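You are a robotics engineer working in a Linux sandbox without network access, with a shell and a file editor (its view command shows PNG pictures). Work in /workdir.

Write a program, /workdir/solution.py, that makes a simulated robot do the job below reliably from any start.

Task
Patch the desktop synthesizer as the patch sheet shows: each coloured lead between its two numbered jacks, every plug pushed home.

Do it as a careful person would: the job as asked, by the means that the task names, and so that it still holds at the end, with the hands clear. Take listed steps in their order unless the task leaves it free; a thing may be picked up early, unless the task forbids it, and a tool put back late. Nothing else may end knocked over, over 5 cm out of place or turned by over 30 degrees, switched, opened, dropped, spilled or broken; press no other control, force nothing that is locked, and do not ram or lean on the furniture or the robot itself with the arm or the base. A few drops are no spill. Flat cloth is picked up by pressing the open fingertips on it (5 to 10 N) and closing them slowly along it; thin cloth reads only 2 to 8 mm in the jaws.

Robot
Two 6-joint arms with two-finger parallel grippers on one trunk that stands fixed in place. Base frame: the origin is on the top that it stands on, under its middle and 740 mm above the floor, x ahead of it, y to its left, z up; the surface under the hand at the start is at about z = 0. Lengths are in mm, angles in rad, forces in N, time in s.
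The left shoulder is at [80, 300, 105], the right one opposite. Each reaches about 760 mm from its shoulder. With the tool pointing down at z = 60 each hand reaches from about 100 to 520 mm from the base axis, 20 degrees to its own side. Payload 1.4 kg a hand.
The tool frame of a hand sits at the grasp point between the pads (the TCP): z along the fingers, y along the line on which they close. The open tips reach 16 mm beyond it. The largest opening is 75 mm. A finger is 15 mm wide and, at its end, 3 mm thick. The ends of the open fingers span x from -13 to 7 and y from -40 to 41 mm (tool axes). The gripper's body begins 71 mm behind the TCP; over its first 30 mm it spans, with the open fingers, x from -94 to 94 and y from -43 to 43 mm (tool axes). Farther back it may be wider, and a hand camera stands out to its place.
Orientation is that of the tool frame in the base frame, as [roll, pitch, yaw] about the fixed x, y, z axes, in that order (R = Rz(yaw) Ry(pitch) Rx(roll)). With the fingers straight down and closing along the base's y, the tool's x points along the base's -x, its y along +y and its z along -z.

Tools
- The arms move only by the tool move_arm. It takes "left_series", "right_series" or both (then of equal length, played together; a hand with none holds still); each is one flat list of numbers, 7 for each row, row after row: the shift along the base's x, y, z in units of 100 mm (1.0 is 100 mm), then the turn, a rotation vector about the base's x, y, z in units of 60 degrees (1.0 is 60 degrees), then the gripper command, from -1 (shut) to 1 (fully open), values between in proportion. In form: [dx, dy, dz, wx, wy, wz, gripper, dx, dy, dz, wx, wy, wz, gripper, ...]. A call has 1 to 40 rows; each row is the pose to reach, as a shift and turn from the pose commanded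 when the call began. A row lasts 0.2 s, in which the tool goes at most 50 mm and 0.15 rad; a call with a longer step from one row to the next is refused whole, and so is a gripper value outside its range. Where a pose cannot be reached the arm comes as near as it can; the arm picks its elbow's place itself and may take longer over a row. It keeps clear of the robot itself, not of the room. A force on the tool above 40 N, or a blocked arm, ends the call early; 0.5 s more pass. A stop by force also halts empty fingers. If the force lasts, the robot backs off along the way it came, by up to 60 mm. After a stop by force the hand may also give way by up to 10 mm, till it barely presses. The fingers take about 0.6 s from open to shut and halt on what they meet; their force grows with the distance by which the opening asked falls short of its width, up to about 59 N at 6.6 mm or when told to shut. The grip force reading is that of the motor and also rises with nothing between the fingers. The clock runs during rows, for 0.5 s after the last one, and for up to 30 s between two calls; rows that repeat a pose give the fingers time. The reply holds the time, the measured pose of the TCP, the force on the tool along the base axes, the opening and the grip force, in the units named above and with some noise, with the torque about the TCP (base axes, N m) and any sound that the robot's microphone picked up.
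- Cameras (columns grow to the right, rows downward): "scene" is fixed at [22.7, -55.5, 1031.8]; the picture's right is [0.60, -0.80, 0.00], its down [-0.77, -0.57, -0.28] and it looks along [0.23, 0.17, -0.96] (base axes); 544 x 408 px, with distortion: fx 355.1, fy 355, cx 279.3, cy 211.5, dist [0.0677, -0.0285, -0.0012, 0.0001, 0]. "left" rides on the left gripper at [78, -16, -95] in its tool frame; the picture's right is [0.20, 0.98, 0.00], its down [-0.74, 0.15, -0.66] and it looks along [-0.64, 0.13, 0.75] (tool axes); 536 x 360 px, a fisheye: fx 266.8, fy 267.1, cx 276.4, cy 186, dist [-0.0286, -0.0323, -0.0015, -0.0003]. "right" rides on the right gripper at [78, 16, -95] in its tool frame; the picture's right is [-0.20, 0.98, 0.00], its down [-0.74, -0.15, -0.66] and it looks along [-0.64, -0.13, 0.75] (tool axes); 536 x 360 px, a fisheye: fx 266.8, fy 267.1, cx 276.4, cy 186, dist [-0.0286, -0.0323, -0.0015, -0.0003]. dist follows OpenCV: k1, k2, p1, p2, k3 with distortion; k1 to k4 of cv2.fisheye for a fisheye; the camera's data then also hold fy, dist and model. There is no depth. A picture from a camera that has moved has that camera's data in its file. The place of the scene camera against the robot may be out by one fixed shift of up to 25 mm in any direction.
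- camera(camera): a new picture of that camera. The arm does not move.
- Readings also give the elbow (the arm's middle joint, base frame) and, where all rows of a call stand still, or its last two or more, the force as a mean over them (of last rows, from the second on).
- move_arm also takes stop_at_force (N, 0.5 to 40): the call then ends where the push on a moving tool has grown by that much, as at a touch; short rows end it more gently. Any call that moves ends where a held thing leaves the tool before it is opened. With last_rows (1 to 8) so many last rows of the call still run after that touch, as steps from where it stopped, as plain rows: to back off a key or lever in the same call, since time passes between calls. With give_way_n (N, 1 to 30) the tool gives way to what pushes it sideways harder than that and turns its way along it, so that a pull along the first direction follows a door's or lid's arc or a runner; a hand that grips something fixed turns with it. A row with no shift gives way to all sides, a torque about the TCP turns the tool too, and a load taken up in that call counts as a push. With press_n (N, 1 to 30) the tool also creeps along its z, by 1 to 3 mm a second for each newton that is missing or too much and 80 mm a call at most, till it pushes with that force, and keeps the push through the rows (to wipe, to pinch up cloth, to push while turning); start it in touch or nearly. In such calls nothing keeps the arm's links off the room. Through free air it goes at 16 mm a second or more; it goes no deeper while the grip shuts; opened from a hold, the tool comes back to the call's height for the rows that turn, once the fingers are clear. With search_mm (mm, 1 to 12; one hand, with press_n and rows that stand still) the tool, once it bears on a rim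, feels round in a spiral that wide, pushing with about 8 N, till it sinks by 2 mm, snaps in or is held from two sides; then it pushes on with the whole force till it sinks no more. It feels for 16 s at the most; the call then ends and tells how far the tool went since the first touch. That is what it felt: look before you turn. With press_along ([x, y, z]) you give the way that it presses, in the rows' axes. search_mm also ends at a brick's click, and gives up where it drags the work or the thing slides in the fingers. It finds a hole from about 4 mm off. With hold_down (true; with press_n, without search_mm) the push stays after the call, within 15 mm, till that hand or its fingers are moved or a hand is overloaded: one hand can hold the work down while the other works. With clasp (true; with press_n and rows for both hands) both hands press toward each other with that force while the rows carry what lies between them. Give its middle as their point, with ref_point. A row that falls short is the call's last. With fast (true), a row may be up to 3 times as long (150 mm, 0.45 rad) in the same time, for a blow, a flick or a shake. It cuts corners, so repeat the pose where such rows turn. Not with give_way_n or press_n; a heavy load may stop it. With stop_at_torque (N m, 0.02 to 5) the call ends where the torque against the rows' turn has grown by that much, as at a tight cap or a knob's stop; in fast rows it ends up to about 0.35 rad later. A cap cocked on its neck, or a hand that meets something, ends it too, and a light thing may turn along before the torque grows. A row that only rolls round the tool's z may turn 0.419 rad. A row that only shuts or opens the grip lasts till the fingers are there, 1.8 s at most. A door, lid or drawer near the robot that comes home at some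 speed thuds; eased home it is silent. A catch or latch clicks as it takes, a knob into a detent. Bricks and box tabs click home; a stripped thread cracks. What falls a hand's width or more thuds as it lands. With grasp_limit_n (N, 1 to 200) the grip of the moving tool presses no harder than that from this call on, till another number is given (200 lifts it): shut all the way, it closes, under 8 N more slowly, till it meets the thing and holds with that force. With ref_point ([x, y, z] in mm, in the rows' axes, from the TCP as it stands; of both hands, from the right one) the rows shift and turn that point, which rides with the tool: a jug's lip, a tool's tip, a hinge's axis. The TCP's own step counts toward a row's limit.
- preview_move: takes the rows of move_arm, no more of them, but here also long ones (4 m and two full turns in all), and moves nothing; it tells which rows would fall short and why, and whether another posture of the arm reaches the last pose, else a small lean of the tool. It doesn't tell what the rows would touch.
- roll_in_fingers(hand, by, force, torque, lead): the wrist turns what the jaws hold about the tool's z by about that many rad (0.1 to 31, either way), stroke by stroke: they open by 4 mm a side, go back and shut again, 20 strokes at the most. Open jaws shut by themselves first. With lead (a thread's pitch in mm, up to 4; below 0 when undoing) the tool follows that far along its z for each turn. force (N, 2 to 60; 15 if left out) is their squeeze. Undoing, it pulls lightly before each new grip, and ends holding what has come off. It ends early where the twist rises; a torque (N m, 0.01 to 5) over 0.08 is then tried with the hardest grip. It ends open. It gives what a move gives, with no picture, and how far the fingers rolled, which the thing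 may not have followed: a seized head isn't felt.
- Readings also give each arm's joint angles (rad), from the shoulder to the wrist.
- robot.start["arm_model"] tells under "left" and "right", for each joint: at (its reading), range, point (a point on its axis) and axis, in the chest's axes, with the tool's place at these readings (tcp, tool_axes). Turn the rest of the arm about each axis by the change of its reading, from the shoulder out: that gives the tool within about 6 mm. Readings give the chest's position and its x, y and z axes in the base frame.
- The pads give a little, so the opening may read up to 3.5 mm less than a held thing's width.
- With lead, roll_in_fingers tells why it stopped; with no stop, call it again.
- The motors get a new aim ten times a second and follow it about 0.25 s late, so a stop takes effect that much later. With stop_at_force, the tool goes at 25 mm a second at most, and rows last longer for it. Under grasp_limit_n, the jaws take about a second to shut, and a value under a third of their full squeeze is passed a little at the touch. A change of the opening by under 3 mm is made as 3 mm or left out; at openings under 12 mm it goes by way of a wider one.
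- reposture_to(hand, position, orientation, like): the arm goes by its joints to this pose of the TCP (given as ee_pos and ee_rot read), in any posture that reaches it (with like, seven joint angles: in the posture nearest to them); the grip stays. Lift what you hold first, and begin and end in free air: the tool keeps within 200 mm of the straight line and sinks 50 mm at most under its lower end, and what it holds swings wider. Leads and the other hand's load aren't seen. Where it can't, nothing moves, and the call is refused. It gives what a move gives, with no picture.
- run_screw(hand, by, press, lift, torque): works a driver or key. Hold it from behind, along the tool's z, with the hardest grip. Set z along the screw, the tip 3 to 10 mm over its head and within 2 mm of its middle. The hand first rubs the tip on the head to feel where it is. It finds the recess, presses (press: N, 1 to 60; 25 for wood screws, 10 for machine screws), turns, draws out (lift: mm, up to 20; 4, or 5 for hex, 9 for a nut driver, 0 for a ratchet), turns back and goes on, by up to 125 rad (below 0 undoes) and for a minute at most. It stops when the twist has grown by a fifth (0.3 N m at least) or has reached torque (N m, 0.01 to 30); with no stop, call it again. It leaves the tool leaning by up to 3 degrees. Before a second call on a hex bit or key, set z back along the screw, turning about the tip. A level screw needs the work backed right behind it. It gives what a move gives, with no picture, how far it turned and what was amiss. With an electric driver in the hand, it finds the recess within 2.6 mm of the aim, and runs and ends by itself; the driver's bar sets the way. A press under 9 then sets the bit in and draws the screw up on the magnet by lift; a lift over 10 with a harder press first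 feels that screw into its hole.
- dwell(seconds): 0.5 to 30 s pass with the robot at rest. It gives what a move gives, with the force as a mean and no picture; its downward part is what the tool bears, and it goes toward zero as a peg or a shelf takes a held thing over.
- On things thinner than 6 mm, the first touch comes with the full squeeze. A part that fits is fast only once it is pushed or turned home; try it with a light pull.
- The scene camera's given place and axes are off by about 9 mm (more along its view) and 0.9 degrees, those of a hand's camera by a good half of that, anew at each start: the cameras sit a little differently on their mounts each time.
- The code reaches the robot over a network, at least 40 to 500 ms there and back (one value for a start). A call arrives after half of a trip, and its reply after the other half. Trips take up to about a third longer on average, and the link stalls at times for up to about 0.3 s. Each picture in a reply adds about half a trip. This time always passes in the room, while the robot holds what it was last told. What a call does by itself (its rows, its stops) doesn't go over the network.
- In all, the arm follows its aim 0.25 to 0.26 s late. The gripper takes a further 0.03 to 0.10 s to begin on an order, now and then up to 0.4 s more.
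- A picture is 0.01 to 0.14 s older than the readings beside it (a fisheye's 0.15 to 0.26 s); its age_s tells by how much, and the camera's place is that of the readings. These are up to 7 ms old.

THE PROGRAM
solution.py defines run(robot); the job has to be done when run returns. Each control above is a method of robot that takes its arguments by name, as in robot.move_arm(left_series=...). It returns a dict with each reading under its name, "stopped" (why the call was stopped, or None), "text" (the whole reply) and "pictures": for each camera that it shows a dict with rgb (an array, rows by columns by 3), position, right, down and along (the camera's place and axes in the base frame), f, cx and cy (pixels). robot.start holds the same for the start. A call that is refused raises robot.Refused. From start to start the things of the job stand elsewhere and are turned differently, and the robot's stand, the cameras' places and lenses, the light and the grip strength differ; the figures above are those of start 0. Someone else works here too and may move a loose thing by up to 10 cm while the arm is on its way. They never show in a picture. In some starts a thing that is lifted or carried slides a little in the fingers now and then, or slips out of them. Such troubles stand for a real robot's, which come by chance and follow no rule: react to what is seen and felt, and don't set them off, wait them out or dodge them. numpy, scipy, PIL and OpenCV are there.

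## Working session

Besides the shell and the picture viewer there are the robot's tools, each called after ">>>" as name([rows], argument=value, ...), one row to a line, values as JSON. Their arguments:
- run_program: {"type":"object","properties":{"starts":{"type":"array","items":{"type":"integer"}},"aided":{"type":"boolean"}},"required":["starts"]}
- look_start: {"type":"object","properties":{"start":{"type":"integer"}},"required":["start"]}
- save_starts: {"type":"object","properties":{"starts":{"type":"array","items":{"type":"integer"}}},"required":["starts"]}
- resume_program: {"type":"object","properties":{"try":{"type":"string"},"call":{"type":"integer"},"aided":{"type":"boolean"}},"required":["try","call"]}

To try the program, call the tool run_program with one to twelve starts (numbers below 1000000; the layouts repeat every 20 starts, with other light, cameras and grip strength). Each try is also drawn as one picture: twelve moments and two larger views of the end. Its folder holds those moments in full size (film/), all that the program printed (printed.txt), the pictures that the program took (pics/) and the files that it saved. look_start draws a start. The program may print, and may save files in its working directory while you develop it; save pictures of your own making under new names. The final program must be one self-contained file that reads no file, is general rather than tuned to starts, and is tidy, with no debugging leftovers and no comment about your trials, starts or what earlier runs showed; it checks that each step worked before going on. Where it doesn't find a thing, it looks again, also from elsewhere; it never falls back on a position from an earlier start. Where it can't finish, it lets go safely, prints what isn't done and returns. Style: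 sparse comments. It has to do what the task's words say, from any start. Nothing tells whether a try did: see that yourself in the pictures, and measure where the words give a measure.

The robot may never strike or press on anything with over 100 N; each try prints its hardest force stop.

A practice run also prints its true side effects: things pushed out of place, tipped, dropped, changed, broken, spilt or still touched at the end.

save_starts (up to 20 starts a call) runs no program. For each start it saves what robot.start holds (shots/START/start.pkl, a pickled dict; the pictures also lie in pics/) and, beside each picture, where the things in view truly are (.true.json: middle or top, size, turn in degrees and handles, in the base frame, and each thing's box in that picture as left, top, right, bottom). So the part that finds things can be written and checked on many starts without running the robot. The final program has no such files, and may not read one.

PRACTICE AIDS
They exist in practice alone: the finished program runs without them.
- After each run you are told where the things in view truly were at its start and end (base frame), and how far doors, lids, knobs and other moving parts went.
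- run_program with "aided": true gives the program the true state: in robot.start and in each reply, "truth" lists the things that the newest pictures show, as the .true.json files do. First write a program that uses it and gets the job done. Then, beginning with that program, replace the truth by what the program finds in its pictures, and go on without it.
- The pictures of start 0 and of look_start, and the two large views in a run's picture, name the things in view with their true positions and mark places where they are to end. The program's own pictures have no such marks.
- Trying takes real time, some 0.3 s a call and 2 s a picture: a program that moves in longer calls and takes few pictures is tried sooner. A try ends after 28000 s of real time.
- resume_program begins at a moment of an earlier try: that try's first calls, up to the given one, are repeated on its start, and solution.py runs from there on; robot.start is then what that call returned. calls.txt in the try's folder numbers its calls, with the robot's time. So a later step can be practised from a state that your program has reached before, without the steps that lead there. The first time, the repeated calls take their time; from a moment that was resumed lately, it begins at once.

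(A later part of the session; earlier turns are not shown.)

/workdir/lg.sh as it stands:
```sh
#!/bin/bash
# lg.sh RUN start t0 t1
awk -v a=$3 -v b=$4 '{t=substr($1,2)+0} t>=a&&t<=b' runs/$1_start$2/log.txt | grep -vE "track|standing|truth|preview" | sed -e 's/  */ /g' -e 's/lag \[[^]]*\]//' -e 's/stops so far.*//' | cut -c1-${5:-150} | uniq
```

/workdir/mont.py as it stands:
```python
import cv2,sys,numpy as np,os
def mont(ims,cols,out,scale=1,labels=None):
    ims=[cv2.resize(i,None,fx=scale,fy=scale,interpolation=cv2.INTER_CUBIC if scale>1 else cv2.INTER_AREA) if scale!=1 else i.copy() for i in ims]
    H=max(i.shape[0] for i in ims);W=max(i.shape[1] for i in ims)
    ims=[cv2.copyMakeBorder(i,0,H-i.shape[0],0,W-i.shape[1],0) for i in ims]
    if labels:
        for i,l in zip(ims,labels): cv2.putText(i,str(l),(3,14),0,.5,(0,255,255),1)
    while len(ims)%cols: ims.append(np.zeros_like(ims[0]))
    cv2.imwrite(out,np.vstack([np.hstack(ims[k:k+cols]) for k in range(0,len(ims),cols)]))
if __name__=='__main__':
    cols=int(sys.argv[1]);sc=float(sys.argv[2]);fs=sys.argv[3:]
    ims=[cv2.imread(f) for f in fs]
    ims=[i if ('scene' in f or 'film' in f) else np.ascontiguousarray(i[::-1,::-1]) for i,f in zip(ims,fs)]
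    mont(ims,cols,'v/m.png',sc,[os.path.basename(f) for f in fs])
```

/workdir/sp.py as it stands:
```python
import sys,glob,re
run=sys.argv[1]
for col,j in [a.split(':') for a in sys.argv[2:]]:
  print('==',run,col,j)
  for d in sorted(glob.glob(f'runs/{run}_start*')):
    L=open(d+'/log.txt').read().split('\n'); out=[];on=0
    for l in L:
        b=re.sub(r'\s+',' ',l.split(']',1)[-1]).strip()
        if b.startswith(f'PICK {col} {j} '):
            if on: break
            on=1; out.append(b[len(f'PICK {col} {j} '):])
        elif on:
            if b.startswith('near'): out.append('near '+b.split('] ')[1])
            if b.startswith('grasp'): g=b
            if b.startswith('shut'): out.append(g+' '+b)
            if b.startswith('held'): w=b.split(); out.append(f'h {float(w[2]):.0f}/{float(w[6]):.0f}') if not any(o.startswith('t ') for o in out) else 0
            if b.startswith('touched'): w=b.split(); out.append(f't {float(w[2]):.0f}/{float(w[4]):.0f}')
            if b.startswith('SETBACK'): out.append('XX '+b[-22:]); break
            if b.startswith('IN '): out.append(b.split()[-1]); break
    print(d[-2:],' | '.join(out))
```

```bash
cd /workdir && grep -h "SETBACK\|REGRIP\|SNAG\|TRACE\|pop" runs/026_start*/log.txt | grep -v preview | cut -c1-140 | head -40; for s in 100 107; do echo; echo == $s; grep -n "SETBACK\| IN " runs/026_start$s/log.txt | cut -c1-120; done; python sp.py 026 blue:13 yellow:11 red:2
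```

```text
[866.4] SETBACK blue 13 its plug is not where it seemed
[907.6] SETBACK blue 13 its plug was not found
[935.1] SETBACK blue 13 its plug lies out of reach
[964.0] SETBACK blue 13 its plug lies out of reach
[993.2] SETBACK blue 13 its plug lies out of reach
[1021.4] SETBACK blue 13 its plug lies out of reach
[1066.7] SETBACK blue 13 its plug was not found
[1094.2] SETBACK blue 13 its plug lies out of reach
[328.8] SETBACK green 5 the grasp missed
[721.1] SNAG 0 [ -1.7 -11.3  -4.2]
[843.2] SETBACK white 8 the pin did not find the jack's mouth
[552.8] SNAG 0 [4.2 8.9 5.9]
[197.2] SETBACK red 2 the grasp missed
[887.8] SETBACK yellow 11 the plug sits badly in the fingers
[913.5] SETBACK yellow 11 the grasp missed
[939.5] SETBACK yellow 11 the grasp missed
[965.0] SETBACK yellow 11 the grasp missed
[984.9] SETBACK yellow 11 its plug is not where it seemed
[1000.1] SETBACK yellow 11 its plug is not where it seemed
[1045.1] SETBACK yellow 11 its plug was not found
[1084.4] SETBACK yellow 11 the arm was stopped on its way
[174.6] SETBACK red 2 the grasp missed

== 100
195:[159.8] IN red 1 True
266:[229.6] IN red 2 True
339:[298.2] IN green 10 True
412:[368.5] IN green 5 True
484:[437.4] IN orange 14 True
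553:[504.0] IN orange 7 True
628:[572.6] IN purple 15 True
706:[647.8] IN purple 3 True
780:[712.6] IN white 8 True
857:[782.3] IN white 16 True
932:[853.0] IN blue 12 True
949:[866.4] SETBACK blue 13 its plug is not where it seemed
982:[907.6] SETBACK blue 13 its plug was not found
1009:[935.1] SETBACK blue 13 its plug lies out of reach
1033:[964.0] SETBACK blue 13 its plug lies out of reach
1057:[993.2] SETBACK blue 13 its plug lies out of reach
1081:[1021.4] SETBACK blue 13 its plug lies out of reach
1115:[1066.7] SETBACK blue 13 its plug was not found
1141:[1094.2] SETBACK blue 13 its plug lies out of reach

== 107
194:[139.9] IN red 1 True
264:[197.9] IN red 2 True
342:[257.1] IN green 10 True
417:[317.1] IN green 5 True
490:[375.9] IN orange 14 True
559:[432.3] IN orange 7 True
634:[490.0] IN purple 15 True
713:[554.9] IN purple 3 True
786:[609.4] IN white 8 True
864:[670.9] IN white 16 True
944:[735.8] IN blue 12 True
1030:[801.0] IN blue 13 True
1104:[860.2] IN yellow 9 True
1139:[887.8] SETBACK yellow 11 the plug sits badly in the fingers
1171:[913.5] SETBACK yellow 11 the grasp missed
1204:[939.5] SETBACK yellow 11 the grasp missed
1236:[965.0] SETBACK yellow 11 the grasp missed
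1264:[984.9] SETBACK yellow 11 its plug is not where it seemed
1285:[1000.1] SETBACK yellow 11 its plug is not where it seemed
1330:[1045.1] SETBACK yellow 11 its plug was not found
1366:[1084.4] SETBACK yellow 11 the arm was stopped on its way
== 026 blue 13
00 [-101.8 189.9 -32.3] -73 -3 | XX is not where it seemed
01 [-78. 202.9 -25.8] -40 17 | near -39 26 0.96 27 | grasp [59.1 12. 0.3] shut [-6.6 -0.5 -1.9] 12.70 | h 58/18 | h 58/18 | t 58/18 | True
02 [-60.9 210.9 -33. ] -18 4 | near -17 13 1.00 18 | grasp [77.5 36. 3.1] shut [-0.2 0.1 -1.3] 12.90 | h 77/18 | h 77/19 | t 79/19 | True
03 [-64.7 213.3 -27.2] -14 15 | near -9 15 0.92 19 | grasp [71. 20. 1.2] shut [ 0.4 -1.1 -5.3] 12.60 | h 71/19 | h 71/19 | t 74/19 | True
04 [-81.8 195.7 -29.3] -59 10 | near -56 20 0.96 23 | grasp [73.6 -4. 3.2] shut [ 1.1 8.3 -2. ] 12.90 | h 72/17 | h 72/17 | t 73/18 | True
05 [-66.6 214.7 -32.2] -13 8 | near -13 6 1.00 9 | grasp [72. 32. 1.2] shut [ 0.9 -1.4 0.1] 12.60 | h 72/21 | h 72/21 | t 74/21 | True
06 [-46.1 204.8 -28.2] -22 12 | near -19 23 0.97 27 | grasp [70.4 28. 6.5] shut [ 0.2 0.4 -3. ] 12.80 | h 70/19 | h 71/19 | t 71/19 | True
07 [-82.5 200.4 -26.7] -54 13 | near -49 24 0.95 25 | grasp [61.9 0. 0. ] shut [-3.1 3.2 -3.3] 12.60 | h 60/14 | h 60/14 | t 60/14 | True
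08 [-61.4 212.5 -32.8] -10 4 | near -9 6 0.99 7 | grasp [76.3 28. 1.8] shut [-0.2 1.9 0.4] 12.50 | h 75/20 | h 76/20 | t 78/20 | True
09 [-68.5 204.7 -24.8] -17 13 | near -17 19 1.00 22 | grasp [66.7 36. 7.8] shut [ 1.5 1.2 -0.6] 12.50 | h 65/20 | h 67/20 | t 66/20 | True
10 [-65.4 219.2 -33.6] -11 0 | near -12 6 1.00 6 | grasp [72.5 20. 1. ] shut [-0.1 -1.9 -4.7] 12.90 | h 72/19 | h 73/19 | t 73/19 | True
99 [-73.4 201.1 -22.4] -33 18 | near -33 24 0.96 28 | grasp [69.9 24. 2.5] shut [-2.5 -4. 5. ] 13.00 | h 70/26 | h 70/27 | t 66/27 | True
== 026 yellow 11
00 
01 [-70.4 348.5 -36.1] -50 3 | near -54 1 0.94 9 | grasp [61.2 0. 0. ] shut [-3.4 -0.9 0.5] 12.70 | h 60/20 | h 60/20 | t 63/20 | True
02 [-71.4 353.9 -32.9] -53 7 | near -53 6 0.97 7 | grasp [60.4 0. 0. ] shut [-0.9 0.5 -2.3] 12.90 | h 60/17 | h 63/18 | t 64/18 | True
03 [-74.4 337.5 -32.3] -50 9 | near -49 6 0.96 5 | grasp [60.3 0. 0. ] shut [-1.7 -2.3 -2. ] 12.80 | h 61/20 | h 61/20 | t 63/20 | True
04 [-69.4 348.6 -32.4] -52 5 | near -52 7 0.93 8 | grasp [59.7 0. 0. ] shut [ 0.7 0.5 -1.6] 12.90 | h 60/19 | h 60/19 | t 67/18 | True
05 [-73.6 334.2 -32.9] -45 2 | near -50 15 0.91 5 | grasp [58.9 0. 0. ] shut [-0. -1.1 -6.5] 12.50 | h 59/19 | h 59/19 | t 60/19 | False
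06 [-71. 350.2 -32.4] -44 5 | near -52 17 0.86 -2 | grasp [60.9 0. 0. ] shut [-0.4 -0.9 -5.1] 12.50 | h 60/18 | h 60/18 | t 64/18 | True
07 [-72. 349. -31.5] -53 7 | near -54 20 0.90 4 | grasp [61.8 0. 0. ] shut [-0.7 -0.7 -5.2] 11.90 | h 62/16 | h 62/16 | t 96/21 | XX s badly in the fingers
08 [-71.5 351.6 -32.8] -50 4 | near -52 4 0.89 5 | grasp [58.2 0. 0. ] shut [-2.7 -1.3 -0.4] 12.50 | h 57/18 | h 59/18 | t 60/18 | True
09 [-73. 347.6 -30.9] -52 5 | near -63 -20 0.91 6 | grasp [65. 0. 0.] shut [-2.1 0.2 0. ] 12.50 | h 65/20 | h 65/20 | t 65/20 | True
10 [-78.1 323. -33.6] -48 0 | near -50 10 1.00 12 | grasp [60.6 0. 0. ] shut [-1.9 -0.7 -8.9] 12.90 | h 63/19 | h 63/19 | t 67/19 | True
99 [-72.4 350.2 -30.7] -56 6 | near -56 5 0.86 8 | grasp [61.9 0. 0. ] shut [-1.6 -1. -2.3] 12.70 | h 63/20 | h 63/20 | t 65/19 | True
== 026 red 2
00 [-27.2 382.7 -30.2] -49 7 | near -53 8 0.95 8 | grasp [58.9 0. 0. ] shut [ 0.3 5.5 -1.3] 12.70 | h 58/15 | h 58/15 | t 58/15 | True
01 [-23.5 382.3 -35.1] -44 4 | near -51 8 0.94 5 | grasp [58. 0. 0.] shut [ 0.4 3.7 -1.5] 12.70 | h 57/16 | h 57/16 | t 59/16 | True
02 [-33.6 384.6 -34.4] -49 2 | near -48 10 0.99 5 | grasp [60. 0. 0.] shut [ 1.8 2.5 -1.7] 12.60 | h 59/18 | h 60/19 | t 64/18 | True
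03 [-27.6 382.5 -33.4] -53 5 | near -50 9 0.91 8 | grasp [61.5 0. 0. ] shut [-0.5 4.4 -2.7] 12.60 | h 60/16 | h 60/16 | t 64/16 | True
04 [-25.1 385.2 -33.9] -45 0 | near -48 9 0.86 -1 | grasp [61.7 0. 0. ] shut [1.3 3.3 1.2] 12.90 | h 60/17 | h 60/17 | t 66/17 | True
05 [-28.9 381.5 -33.4] -46 4 | near -51 17 0.83 6 | grasp [61.5 0. 0. ] shut [ 0. 1.2 -2. ] 0.00 | XX red 2 the grasp missed
06 [-26.5 384.4 -33.3] -46 5 | near -50 8 0.92 8 | grasp [58.3 0. 0. ] shut [-1.2 4.6 -1. ] 12.80 | h 58/16 | h 58/16 | t 60/16 | True
07 [-28.5 383.9 -32.4] -49 2 | near -52 10 0.97 7 | grasp [60.4 0. 0. ] shut [ 2.4 5.2 -2.1] 12.60 | h 60/17 | h 60/17 | t 63/16 | True
08 [-26.4 384.1 -32.4] -46 3 | near -52 3 0.99 4 | grasp [59.5 0. 0. ] shut [0.8 5.6 2.2] 12.90 | h 58/15 | h 58/15 | t 56/16 | True
09 [-26. 382.1 -32.3] -47 2 | near -50 6 0.96 5 | grasp [60.9 0. 0. ] shut [0.1 5.5 0.1] 12.90 | h 60/15 | h 60/15 | t 59/15 | True
10 [-30.3 382.7 -30.6] -46 6 | near -51 13 0.95 9 | grasp [61.5 0. 0. ] shut [1.9 1.5 0.3] 0.00 | XX red 2 the grasp missed
99 [-25.7 382.9 -31.3] -43 4 | near -51 2 0.92 5 | grasp [60.6 0. 0. ] shut [-0.6 7.8 2. ] 12.70 | h 58/13 | h 58/14 | t 56/14 | True
```

```bash
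cd /workdir && ./lg.sh 026 100 845 870 170; echo ....; ./lg.sh 026 107 862 890 170
```

```text
[846.5] mv l [273.3 70. 76.5]  F [ 0.1 -1.9 0.1] w 26.00
[848.6] mv l [260.3 66.6 105.2]  F [ 0.9 0.3 -1.5] w 26.00
[850.5] mv l [229.6 57.5 168.4]  F [ 0. 3.2 -3.1] w 26.00
[853.0] mv l [213.7 70.3 210.6]  F [ 0. -0.9 -0.1] w 26.00
[853.0] IN blue 12 True
[856.7] mv l [257. 350.7 148.3]  F [ 0.2 -2. 1.2] w 26.00
[856.7] pic 135 l seek
[856.7] plug blue [-101.8 189.9 -32.3] -73 -3 0.82 
[856.7] PICK blue 13 [-101.8 189.9 -32.3] -73 -3
[856.7] grasp [ 76.4 -24. 3.5]
[856.7] beside [-190.3 156.3 33.1]
[863.5] mv l [120.8 200.7 79.7]  F [1. 0.2 0.9] w 26.00
[863.5] pic 136 l near
[863.5] plug blue [-187.9 171.8 -36.8] -128 8 0.87 
[866.4] mv l [191.6 224.2 59.9]  F [-0.1 -2.2 0.7] w 26.00
[866.4] pic 137 l near
[866.4] plug blue [-168.7 205.5 -35. ] -74 0 0.78 
[866.4] SETBACK blue 13 its plug is not where it seemed
[866.4] pic 138 s setback
[869.2] mv l [191.7 224.3 59.9]  F [-0.5 -2.9 1. ] w 26.00
....
[862.8] mv l [256.6 351.6 148.3]  F [-0.1 -0.9 -0.2] w 26.20
[862.8] pic 158 l seek
[862.8] plug yellow [-72. 349. -31.5] -53 7 0.87 
[862.8] plug yellow [-23.6 143. 10.3] -51 2 0.79 taken
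[862.8] plug yellow [43.5 88.6 10.1] -40 -4 0.48 taken
[862.8] PICK yellow 11 [-72. 349. -31.5] -53 7
[862.8] grasp [61.3 0. 0. ]
[862.8] beside [-127.9 298.5 38.5]
[867.2] mv l [179.3 348.9 87.4]  F [1.6 0.5 0. ] w 26.20
[867.2] pic 159 l near
[869.2] mv l [239.3 394.6 63.8]  F [-2.3 -0.7 -0.9] w 26.20
[869.2] pic 160 l near
[869.2] near [233. 400.3 17.5] -54 20 0.90 4
[869.2] grasp [61.8 0. 0. ]
[871.7] mv l [234. 399.1 58.6]  F [ 3.1 -1.2 0.5] w 26.20
[873.5] mv l [233. 397.6 34.9]  F [-0.6 1.2 2.3] w 26.20
[875.1] mv l [232.8 397.2 34.1]  F [-0.6 0.2 1.7] w 11.90
[875.1] shut [-0.7 -0.7 -5.2] 11.90
[876.7] mv l [232.3 397.4 75.4]  F [ 0.2 0.6 -2. ] w 11.90
[876.7] pic 161 l held
[876.7] held slant 62.31 side 2.75 reach 15.60 grip [ 2.1 -1.2 5.1] clear 1.00 trust 1.00
[876.7] stance [16. 34.3 29. ] 0.00
[876.7] carry 3 55.00
[883.7] mv l [287.8 126.8 106.9]  F [-2.3 0.5 -0.4] w 11.90
[883.7] pic 162 l show
[883.7] held slant 62.31 side 2.75 reach 15.60 grip [ 2.1 -1.2 5.1] clear 0.48 trust 1.00
[886.2] mv l [289.9 127.4 85.7]  F [-1. -0.1 2.8] w 0.00 stopped in row 5 (left hand): the held thing left the tool; the commanded pose is now the measured one
[887.8] mv l [292. 124.7 78.6]  F [-0.9 0.2 4.1] w 0.00
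[887.8] pic 163 l gauge
[887.8] gauge [-35.8 69.7 -13. ] 22
[887.8] touched slant 95.57 reach 21.45
[887.8] SETBACK yellow 11 the plug sits badly in the fingers
[887.8] pic 164 s setback
[890.0] mv l [291.3 124.6 77.2]  F [0.3 1.6 1.3] w 25.90
```

```bash
cd /workdir && python pk.py 026 3 1.1 100:135-137 107:158-163
```

```text
(no output)
```

View /workdir/v/m.png

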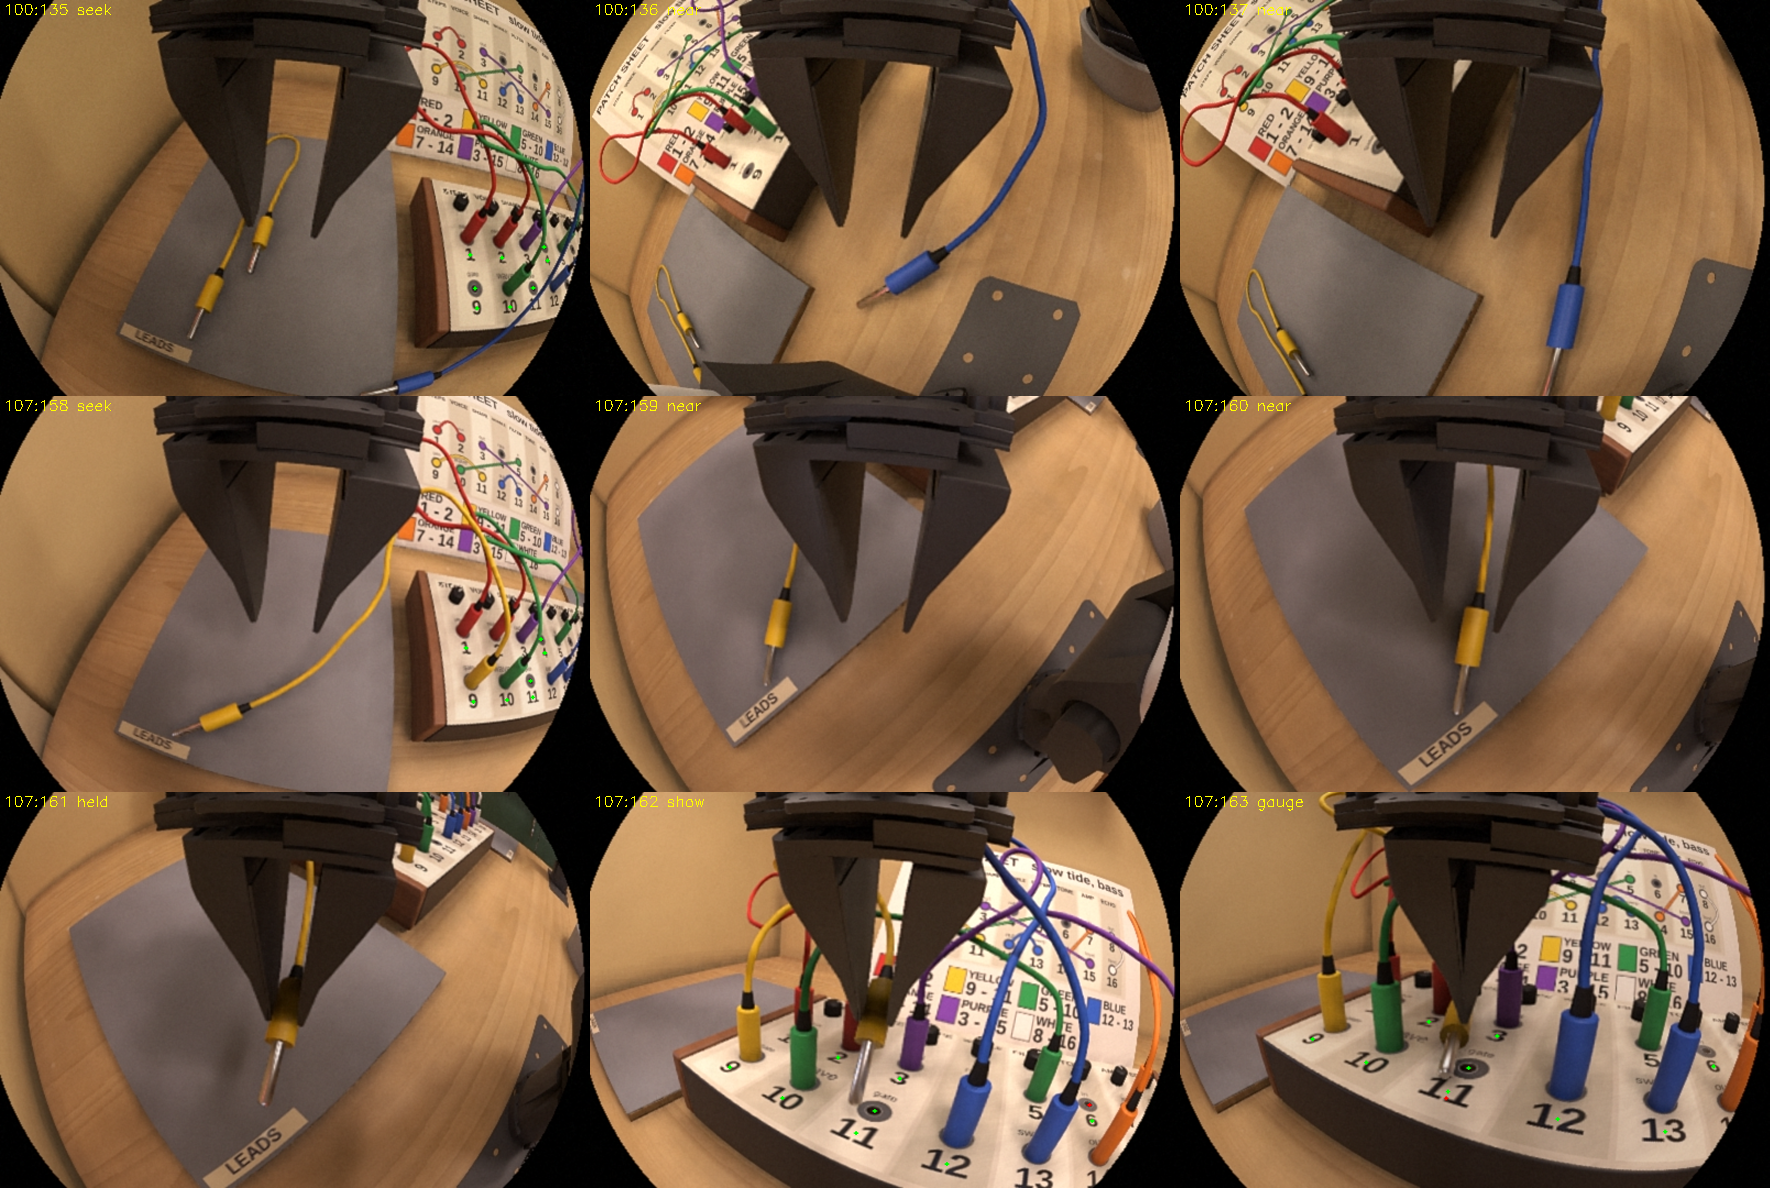

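```bash
cd /workdir && ./lg.sh 026 100 866 940 130 | grep -v " mv " ; grep truth runs/026_start100/log.txt | tail -5 | cut -c1-400; python pk.py 026 4 0.8 100:133-134,138-147
```

```text
[866.4] pic 137 l near
[866.4] plug blue [-168.7 205.5 -35. ] -74 0 0.78 
[866.4] SETBACK blue 13 its plug is not where it seemed
[866.4] pic 138 s setback
[875.9] pic 139 l seek
[879.0] pic 140 l seek
[882.1] pic 141 l seek
[885.8] pic 142 l seek
[885.8] plug blue [-23.3 17.3 11.8] -38 2 0.94 taken
[891.2] pic 143 l seek
[891.2] plug blue [-20.9 17.9 8.2] -21 5 0.94 taken
[891.2] plug blue [ -43.1 -116.5 -42.1] -148 0 0.72 
[896.4] pic 144 l seek
[896.4] plug blue [-23.1 19.6 11.2] -20 -8 0.94 taken
[896.4] plug blue [-64.5 -72.1 -19.9] 132 34 0.61 
[896.4] plug blue [-56.4 -42. 14.1] 156 14 0.51 
[901.9] pic 145 l seek
[907.6] pic 146 l seek
[907.6] SETBACK blue 13 its plug was not found
[907.6] pic 147 s setback
[917.4] pic 148 r seek
[920.6] pic 149 r seek
[923.3] pic 150 r seek
[926.7] pic 151 r seek
[926.7] plug blue [-25. 24.3 11.9] 59 12 0.83 taken
[931.6] pic 152 r seek
[935.1] pic 153 r seek
[935.1] plug blue [-20.1 27.2 7.2] 42 -1 0.97 taken
[935.1] plug blue [-168.6 196.1 -35.7] -77 0 0.80 
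[935.1] plug blue [-53.4 85.2 -33. ] -121 20 0.59 
[935.1] plug blue [13.7 87.6 6.7] 172 0 0.55 
[935.1] PICK blue 13 [-168.6 196.1 -35.7] -77 0
[935.1] SETBACK blue 13 its plug lies out of reach
[935.1] pic 154 s setback
[1021.4]    truth [('red', [347.0, 157.0, 56.0], 0), ('red', [347.0, 199.0, 56.0], 0), ('yel', [261.0, 419.0, 15.0], 90), ('yel', [335.0, 391.0, 15.0], 90), ('gre', [347.0, 31.0, 57.0], 0), ('gre', [293.0, 157.0, 56.0], 0), ('blu', [152.0, 260.0, 7.0], 90), ('blu', [293.0, 73.0, 56.0], 0), ('ora', [293.0, -11.0, 57.0], 0), ('ora', [347.0, -53.0, 56.0], 0)]
[1028.5]    truth [('red', [347.0, 157.0, 56.0], 0), ('red', [347.0, 199.0, 56.0], 0), ('yel', [261.0, 419.0, 15.0], 90), ('yel', [335.0, 391.0, 15.0], 90), ('gre', [347.0, 31.0, 57.0], 0), ('gre', [293.0, 157.0, 56.0], 0), ('blu', [152.0, 260.0, 7.0], 90), ('blu', [293.0, 73.0, 56.0], 0), ('ora', [293.0, -11.0, 57.0], 0), ('ora', [347.0, -53.0, 56.0], 0)]
[1066.7]    truth [('red', [347.0, 157.0, 56.0], 0), ('red', [347.0, 199.0, 56.0], 0), ('yel', [261.0, 419.0, 15.0], 90), ('yel', [335.0, 391.0, 15.0], 90), ('gre', [347.0, 31.0, 57.0], 0), ('gre', [293.0, 157.0, 56.0], 0), ('blu', [152.0, 260.0, 7.0], 90), ('blu', [293.0, 73.0, 56.0], 0), ('ora', [293.0, -11.0, 57.0], 0), ('ora', [347.0, -53.0, 56.0], 0)]
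[1094.2]    truth [('red', [347.0, 157.0, 56.0], 0), ('red', [347.0, 199.0, 56.0], 0), ('yel', [261.0, 419.0, 15.0], 90), ('yel', [335.0, 391.0, 15.0], 90), ('gre', [347.0, 31.0, 57.0], 0), ('gre', [293.0, 157.0, 56.0], 0), ('blu', [152.0, 260.0, 7.0], 90), ('blu', [293.0, 73.0, 56.0], 0), ('ora', [293.0, -11.0, 57.0], 0), ('ora', [347.0, -53.0, 56.0], 0)]
[1109.7]    truth [('red', [347.0, 157.0, 56.0], 0), ('red', [347.0, 199.0, 56.0], 0), ('yel', [261.0, 419.0, 15.0], 90), ('yel', [335.0, 391.0, 15.0], 90), ('gre', [347.0, 31.0, 57.0], 0), ('gre', [293.0, 157.0, 56.0], 0), ('blu', [152.0, 260.0, 7.0], 90), ('blu', [293.0, 73.0, 56.0], 0), ('ora', [293.0, -11.0, 57.0], 0), ('ora', [347.0, -53.0, 56.0], 0)]
```

View /workdir/v/m.png

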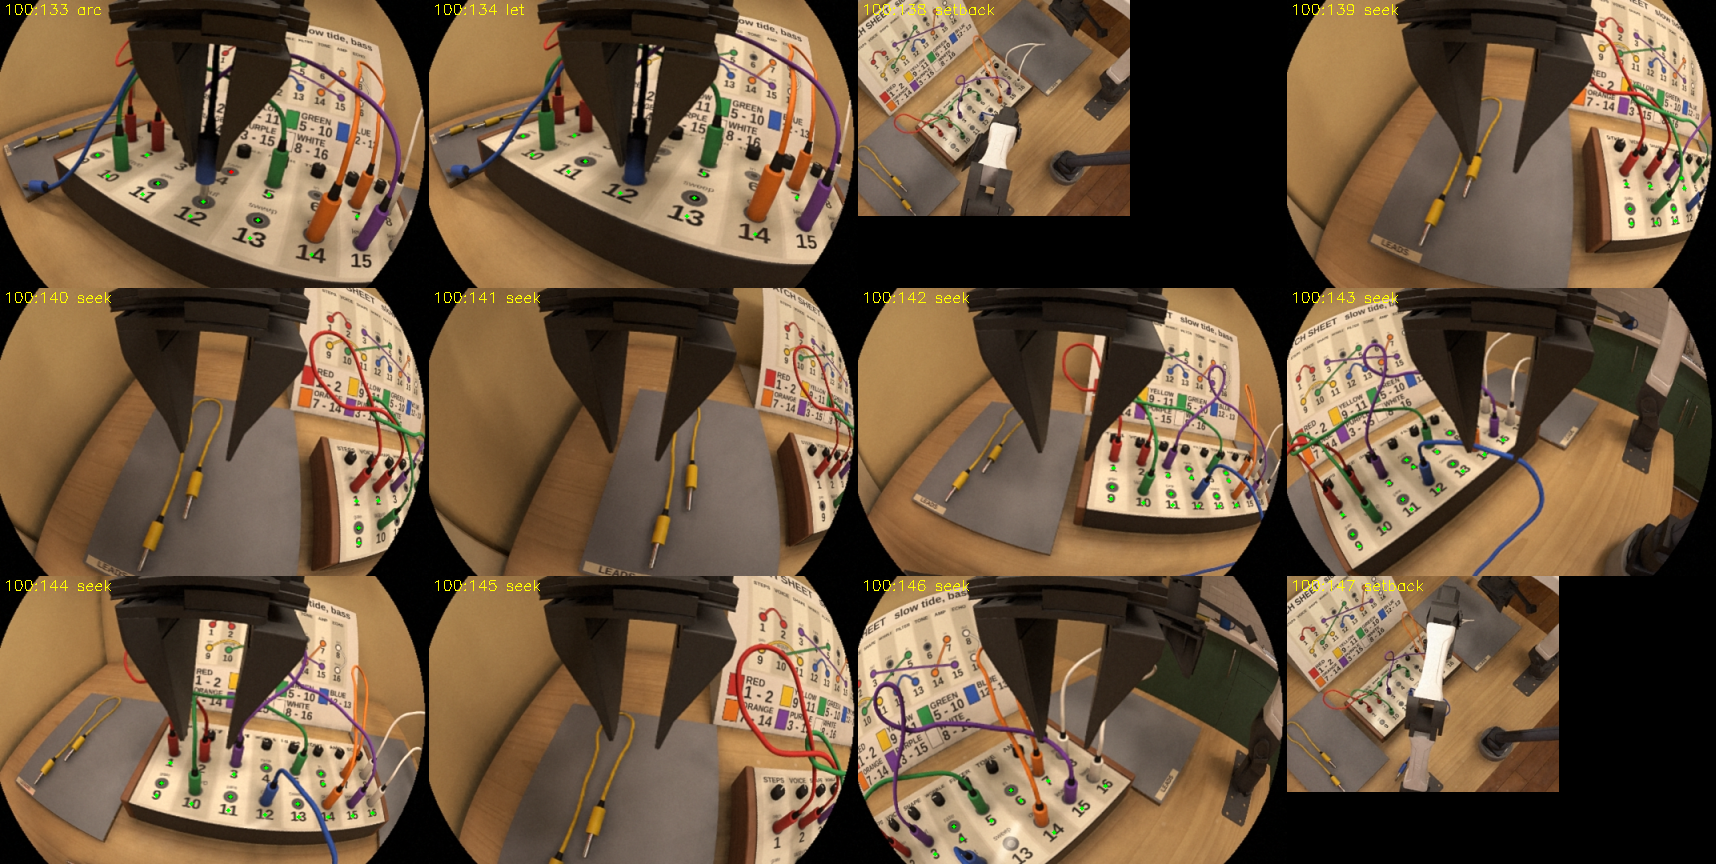

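```bash
cd /workdir && ./lg.sh 026 107 887 1090 130 | grep -v " mv \|taken" | head -120
```

```text
[887.8] pic 163 l gauge
[887.8] gauge [-35.8 69.7 -13. ] 22
[887.8] touched slant 95.57 reach 21.45
[887.8] SETBACK yellow 11 the plug sits badly in the fingers
[887.8] pic 164 s setback
[895.8] pic 165 l seek
[898.4] pic 166 l seek
[900.7] pic 167 l seek
[903.8] pic 168 l seek
[903.8] plug yellow [-42.7 50.2 14.1] 6 12 0.96 
[903.8] PICK yellow 11 [-42.7 50.2 14.1] 6 12
[903.8] grasp [72.5 12. 1. ]
[903.8] beside None
[907.7] pic 169 l near
[907.7] near [265.9 100.5 61.1] 11 18 0.93 10
[907.7] grasp [64. 12. 0.4]
[913.5] shut [ 3.5 -1.6 -1.3] 0.00
[913.5] SETBACK yellow 11 the grasp missed
[913.5] pic 170 s setback
[920.4] pic 171 l seek
[923.1] pic 172 l seek
[925.9] pic 173 l seek
[928.9] pic 174 l seek
[928.9] plug yellow [-44.4 40.8 10.6] 21 8 0.90 
[928.9] plug yellow [41. 74.3 23.8] 138 27 0.76 
[928.9] PICK yellow 11 [-44.4 40.8 10.6] 21 8
[928.9] grasp [72.6 12. 6.9]
[928.9] beside None
[932.9] pic 175 l near
[932.9] near [263.1 91.9 56.7] 17 3 0.94 7
[932.9] grasp [71.5 0. 9.9]
[939.5] shut [-0.4 0.3 11.5] 0.00
[939.5] SETBACK yellow 11 the grasp missed
[939.5] pic 176 s setback
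[946.8] pic 177 l seek
[949.4] pic 178 l seek
[951.7] pic 179 l seek
[954.8] pic 180 l seek
[954.8] plug yellow [-44.7 27.9 9.7] 19 0 0.98 
[954.8] plug yellow [38.4 73.6 26. ] 142 29 0.84 
[954.8] PICK yellow 11 [-44.7 27.9 9.7] 19 0
[954.8] grasp [68.6 0. 7.4]
[954.8] beside None
[958.5] pic 181 l near
[958.5] near [258.9 80.9 58.8] 26 7 0.97 3
[958.5] grasp [63.6 4. 9.9]
[965.0] shut [ 3.5 -0.5 10. ] 0.00
[965.0] SETBACK yellow 11 the grasp missed
[965.0] pic 182 s setback
[972.5] pic 183 l seek
[975.2] pic 184 l seek
[977.6] pic 185 l seek
[980.7] pic 186 l seek
[980.7] plug yellow [-47.7 32.6 9.1] 27 0 0.96 
[980.7] plug yellow [48.7 71.3 15.9] -27 -18 0.65 
[980.7] PICK yellow 11 [-47.7 32.6 9.1] 27 0
[980.7] grasp [68.7 12. 10.5]
[980.7] beside None
[984.9] pic 187 l near
[984.9] plug yellow [-79.6 9.4 -31.4] 7 -16 0.92 
[984.9] plug yellow [ 29.2 100.8 32.5] -158 38 0.52 
[984.9] SETBACK yellow 11 its plug is not where it seemed
[984.9] pic 188 s setback
[992.0] pic 189 l seek
[992.0] plug yellow [-89.3 67.9 -26.1] -10 27 0.85 
[992.0] PICK yellow 11 [-89.3 67.9 -26.1] -10 27
[992.0] grasp [80.6 -8. 3. ]
[992.0] beside [-106.7 -11.3 43.3]
[996.8] pic 190 l near
[996.8] plug yellow [-43.8 133.1 -7. ] 32 45 0.72 
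[996.8] plug yellow [-71.2 93.8 -39.5] 154 0 0.49 
[1000.1] pic 191 l near
[1000.1] plug yellow [-64.7 123.7 10.5] 20 10 0.82 
[1000.1] plug yellow [-15.7 70.7 -36.7] 4 -13 0.77 
[1000.1] SETBACK yellow 11 its plug is not where it seemed
[1000.1] pic 192 s setback
[1004.4] pic 193 s yellow
[1007.4] pic 194 l seek
[1011.9] pic 195 l find
[1018.4] pic 196 l seek
[1020.5] pic 197 l seek
[1023.2] pic 198 l seek
[1026.3] pic 199 l seek
[1026.3] plug yellow [-62.1 98.5 -24.9] 160 23 0.52 
[1031.2] pic 200 l seek
[1031.2] plug yellow [ -1.2 150.4 15.1] -179 19 0.46 
[1031.2] plug yellow [-54.3 119. -44.2] -68 2 0.46 
[1035.9] pic 201 l seek
[1040.5] pic 202 l seek
[1045.1] pic 203 l seek
[1045.1] SETBACK yellow 11 its plug was not found
[1045.1] pic 204 s setback
[1053.1] pic 205 r seek
[1057.0] pic 206 r find
[1063.2] pic 207 r seek
[1065.1] pic 208 r seek
[1067.3] pic 209 r seek
[1070.3] pic 210 r seek
[1074.0] pic 211 r seek
[1077.1] pic 212 r seek
[1077.1] plug yellow [-193.5 165.6 -44.7] -17 0 1.00 
[1077.1] PICK yellow 11 [-193.5 165.6 -44.7] -17 0
[1077.1] grasp [68.8 -8. 0. ]
[1077.1] beside [-155.5 223.3 24.3]
[1084.4] SETBACK yellow 11 the arm was stopped on its way
[1084.4] pic 213 s setback
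```

```bash
cd /workdir && python pk.py 026 5 0.66 107:164-188
```

```text
(no output)
```

View /workdir/v/m.png

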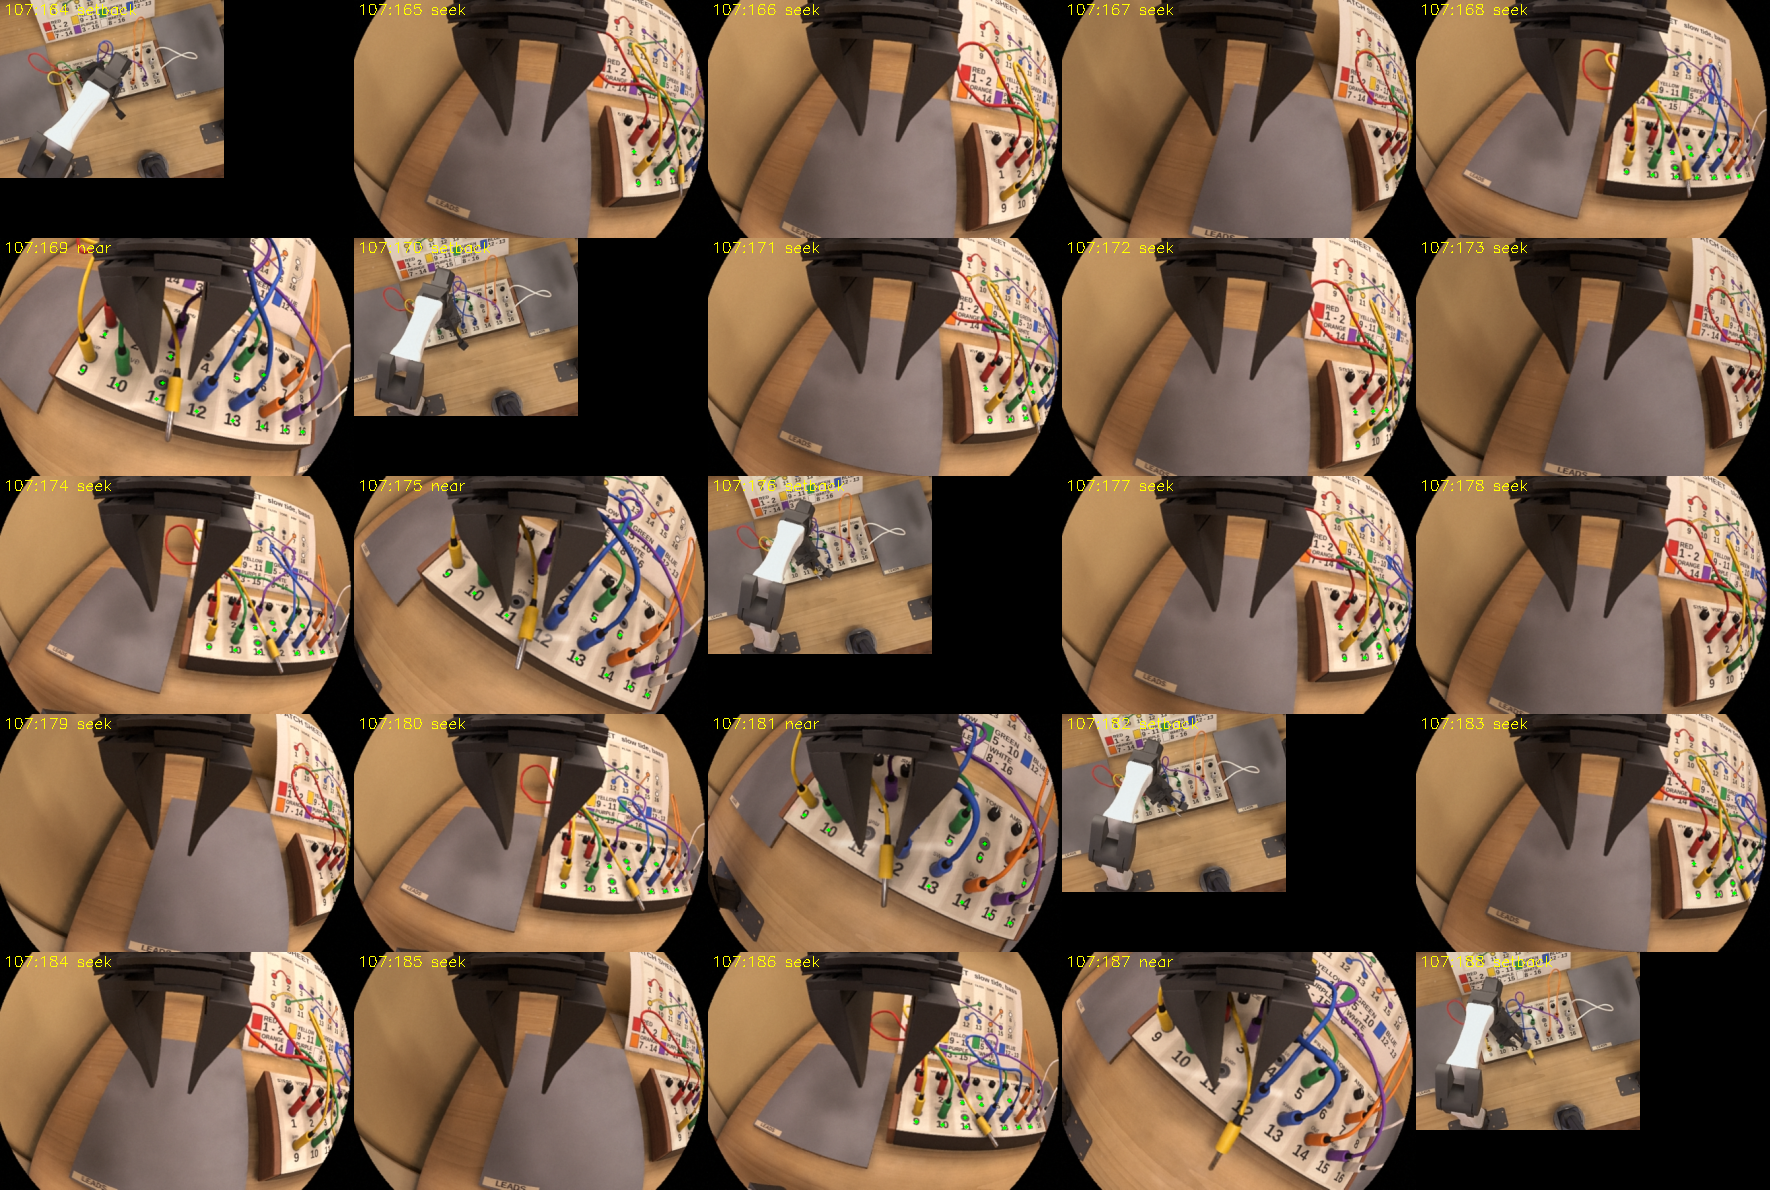

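```bash
cd /workdir && grep truth runs/026_start107/log.txt | awk '{t=substr($1,2)+0} t>860' | sed -e "s/('red'[^)]*), //g" -e "s/('ora'[^)]*)//g" -e "s/('gre'[^)]*), //g" | cut -c1-260; cat dbg.py | head -90; cat wd.py dp.py | head -70
```

```text
[887.8]    truth [('yel', [311.0, 130.0, 57.0], 86), ('yel', [293.0, 199.0, 56.0], 0), ('blu', [293.0, 31.0, 56.0], 0), ('blu', [293.0, 73.0, 56.0], 0), , ]
[913.5]    truth [('yel', [271.0, 93.0, 57.0], 90), ('yel', [293.0, 199.0, 56.0], 0), ('blu', [293.0, 31.0, 56.0], 0), ('blu', [293.0, 73.0, 56.0], 0), , , ('pur', [293.0, -53.0, 56.0], 0)]
[939.5]    truth [('yel', [266.0, 85.0, 57.0], 90), ('yel', [293.0, 199.0, 56.0], 0), ('blu', [293.0, 31.0, 56.0], 0), ('blu', [293.0, 73.0, 56.0], 1), , , ('pur', [293.0, -53.0, 56.0], 0)]
[965.0]    truth [('yel', [265.0, 72.0, 57.0], 91), ('yel', [293.0, 199.0, 56.0], 0), ('blu', [293.0, 31.0, 56.0], 0), ('blu', [293.0, 73.0, 56.0], 1), , , ('pur', [293.0, -53.0, 56.0], 0), ('pur', [347.0, 115.0, 56.0], 1)]
[984.9]    truth [('yel', [235.0, 65.0, 49.0], 67), ('yel', [293.0, 199.0, 56.0], 0), ('blu', [293.0, 31.0, 56.0], 0), ('blu', [293.0, 73.0, 56.0], 1), , , ('pur', [293.0, -53.0, 56.0], 0)]
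[1000.1]    truth [('yel', [82.0, 170.0, 7.0], 90), ('yel', [254.0, 174.0, 56.0], 1), ('blu', [277.0, 7.0, 56.0], 0), ('blu', [271.0, 49.0, 56.0], 1), , ]
[1004.4]    truth [('yel', [81.0, 169.0, 7.0], 90), ('yel', [254.0, 174.0, 56.0], 1), ('blu', [277.0, 7.0, 56.0], 0), ('blu', [271.0, 49.0, 56.0], 1), , ]
[1045.1]    truth [('yel', [81.0, 169.0, 7.0], 90), ('yel', [254.0, 174.0, 56.0], 1), ('blu', [277.0, 7.0, 56.0], 0), ('blu', [271.0, 49.0, 56.0], 1), , ]
[1084.4]    truth [('yel', [81.0, 169.0, 7.0], 90), ('yel', [254.0, 174.0, 56.0], 1), ('blu', [277.0, 7.0, 56.0], 0), ('blu', [271.0, 49.0, 56.0], 0), , ]
[1097.5]    truth [('yel', [81.0, 169.0, 7.0], 90), ('yel', [254.0, 174.0, 56.0], 1), ('blu', [277.0, 7.0, 56.0], 1), ('blu', [271.0, 49.0, 56.0], 0), , ]
import numpy as np, pickle, cv2, os, time
np.set_printoptions(precision=1,suppress=True,linewidth=200)
N=[0]; CALL=[0]; T=[0.]; ON=os.path.basename(os.getcwd())!='workdir'; LAST={}
def fmt(a): return ' '.join(f'{x:.2f}' if isinstance(x,(float,np.floating)) else str(x) for x in a)
def log(*a):
    s=f'[{T[0]:.1f}] '+fmt(a)
    if ON: open('log.txt','a').write(s+'\n')
    else: print(s)
FAILS=[0]; CAP=(8,1500)
JACK=0
VARIANT=0
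def over(): return FAILS[0]>=CAP[0] or T[0]>CAP[1]
def say(*a): log(*a); print(f'[{T[0]:.0f}]',fmt(a)[:70]); FAILS[0]+=a[0]=='SETBACK'
def move(arm,r):
    T[0]=r['t']
    extra=[l for l in r['text'].split('\n') if not any(l.startswith(k) for k in ('t:','left_','right_','chest','left joints','right joints'))]
    log('   mv',arm.side[0],arm.pose[:3,3],'lag',np.degrees(arm.aim-arm.q),'F',arm.force,'w',arm.width,*extra)
def truth(r):
    t=r.get('truth') or []; t=t['things'] if isinstance(t,dict) else t
    return [(x['name'].split()[0],x['centre'],x.get('tilt'),x.get('yaw')) for x in t if 'plug' in x['name']]
def picture(arm,view,pic,tag,reply={}):
    view.n=N[0]; N[0]+=1; log('   pic',view.n,arm.side[0],tag)
    if ON:
        os.makedirs('d',exist_ok=True)
        pickle.dump(dict(pic=pic,q=view.q,pose=view.pose,side=arm.side,tag=tag,tool=arm.pose,mount=arm.mount,offsets=arm.offsets,panel=arm.panel,white=arm.white,t=T[0],truth=truth(reply),width=arm.width),open(f'd/{view.n:03d}.pkl','wb'))
def mark(view,P,col=(0,255,0),pix=False):
    if ON: pickle.dump((view.n,np.asarray(P).reshape(-1,2) if pix else view.project(np.asarray(P,float).reshape(-1,3)),col),open('marks.pkl','ab'))
def dump(name,obj):
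    if ON: pickle.dump(obj,open(name+'.pkl','wb'))
def scene(robot,tag=''):
    r=robot.camera(camera='scene'); n=N[0]; N[0]+=1; log('   pic',n,'s',tag)
    pickle.dump(dict(pic=r['pictures']['scene'],side='scene',tag=tag,t=T[0]),open(f'd/{n:03d}.pkl','wb'))
    if r.get('truth'):
        t=r['truth']; t=t['things'] if isinstance(t,dict) else t
        log('   truth',[(x['name'][:3],x['centre'],x.get('tilt')) for x in t if 'plug' in x['name']])

def begin(robot):
    global VARIANT
    VARIANT=int(robot.start['pictures']['left']['rgb'][::7,::7].sum())%2; log('variant',VARIANT)
def trace(e,S):
    import traceback
    if not isinstance(e,S): log('TRACE',traceback.format_exc())
import sys,glob,re,collections
C=collections.defaultdict(list)
for run in sys.argv[1:]:
  for d in sorted(glob.glob(f'runs/{run}_start*')):
    w=None
    for l in open(d+'/log.txt'):
        if m:=re.search(r'PICK (\S+) (\d+)',l): cur=m[1][:3]+m[2]; w=None
        if m:=re.search(r'shut \[.*\] (\S+)',l): w=float(m[1])
        if w is not None and re.search(r'SETBACK|\] IN ',l):
            C[round(w,1)].append('ok' if 'True' in l else f'{d[-2:]}{cur}:'+l.split()[-1]); w=None
for w in sorted(C): print(w,C[w].count('ok'),[x for x in C[w] if x!='ok'])
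import sys,glob,re,pickle,numpy as np
rows={}
for run in sys.argv[1:]:
  for rd in sorted(glob.glob(f'runs/{run}_start*')):
    nn=0
    for l in open(rd+'/log.txt'):
        if m:=re.search(r'PICK (\S+) (\d+) \[.*\] (\S+) (\S+)',l): cur=(m[1],int(m[2])); nn=0; d0=m[4]
        if m:=re.search(r'pic (\d+) . (\S+)',l): pic,tag=int(m[1]),m[2]; nn+=tag=='near'
        if (m:=re.search(r'   near \[(.*?)\] (\S+) (\S+) (\S+) (\S+)',l)):
            d=pickle.load(open(f'{rd}/d/{pic:03d}.pkl','rb')); c=np.array(m[1].split(),float)
            T=[x for x in d['truth'] if x[0]==cur[0]]
            if T:
                x=min(T,key=lambda x:np.linalg.norm(np.array(x[1])-c))
                if np.linalg.norm(np.array(x[1])-c)<45: rows.setdefault(cur,[]).append(f"{90-x[2]}/{x[1][2]:.0f}:{m[3]}{'b' if nn>1 else ''}")
for k,v in rows.items(): print(k,' '.join(v))
```

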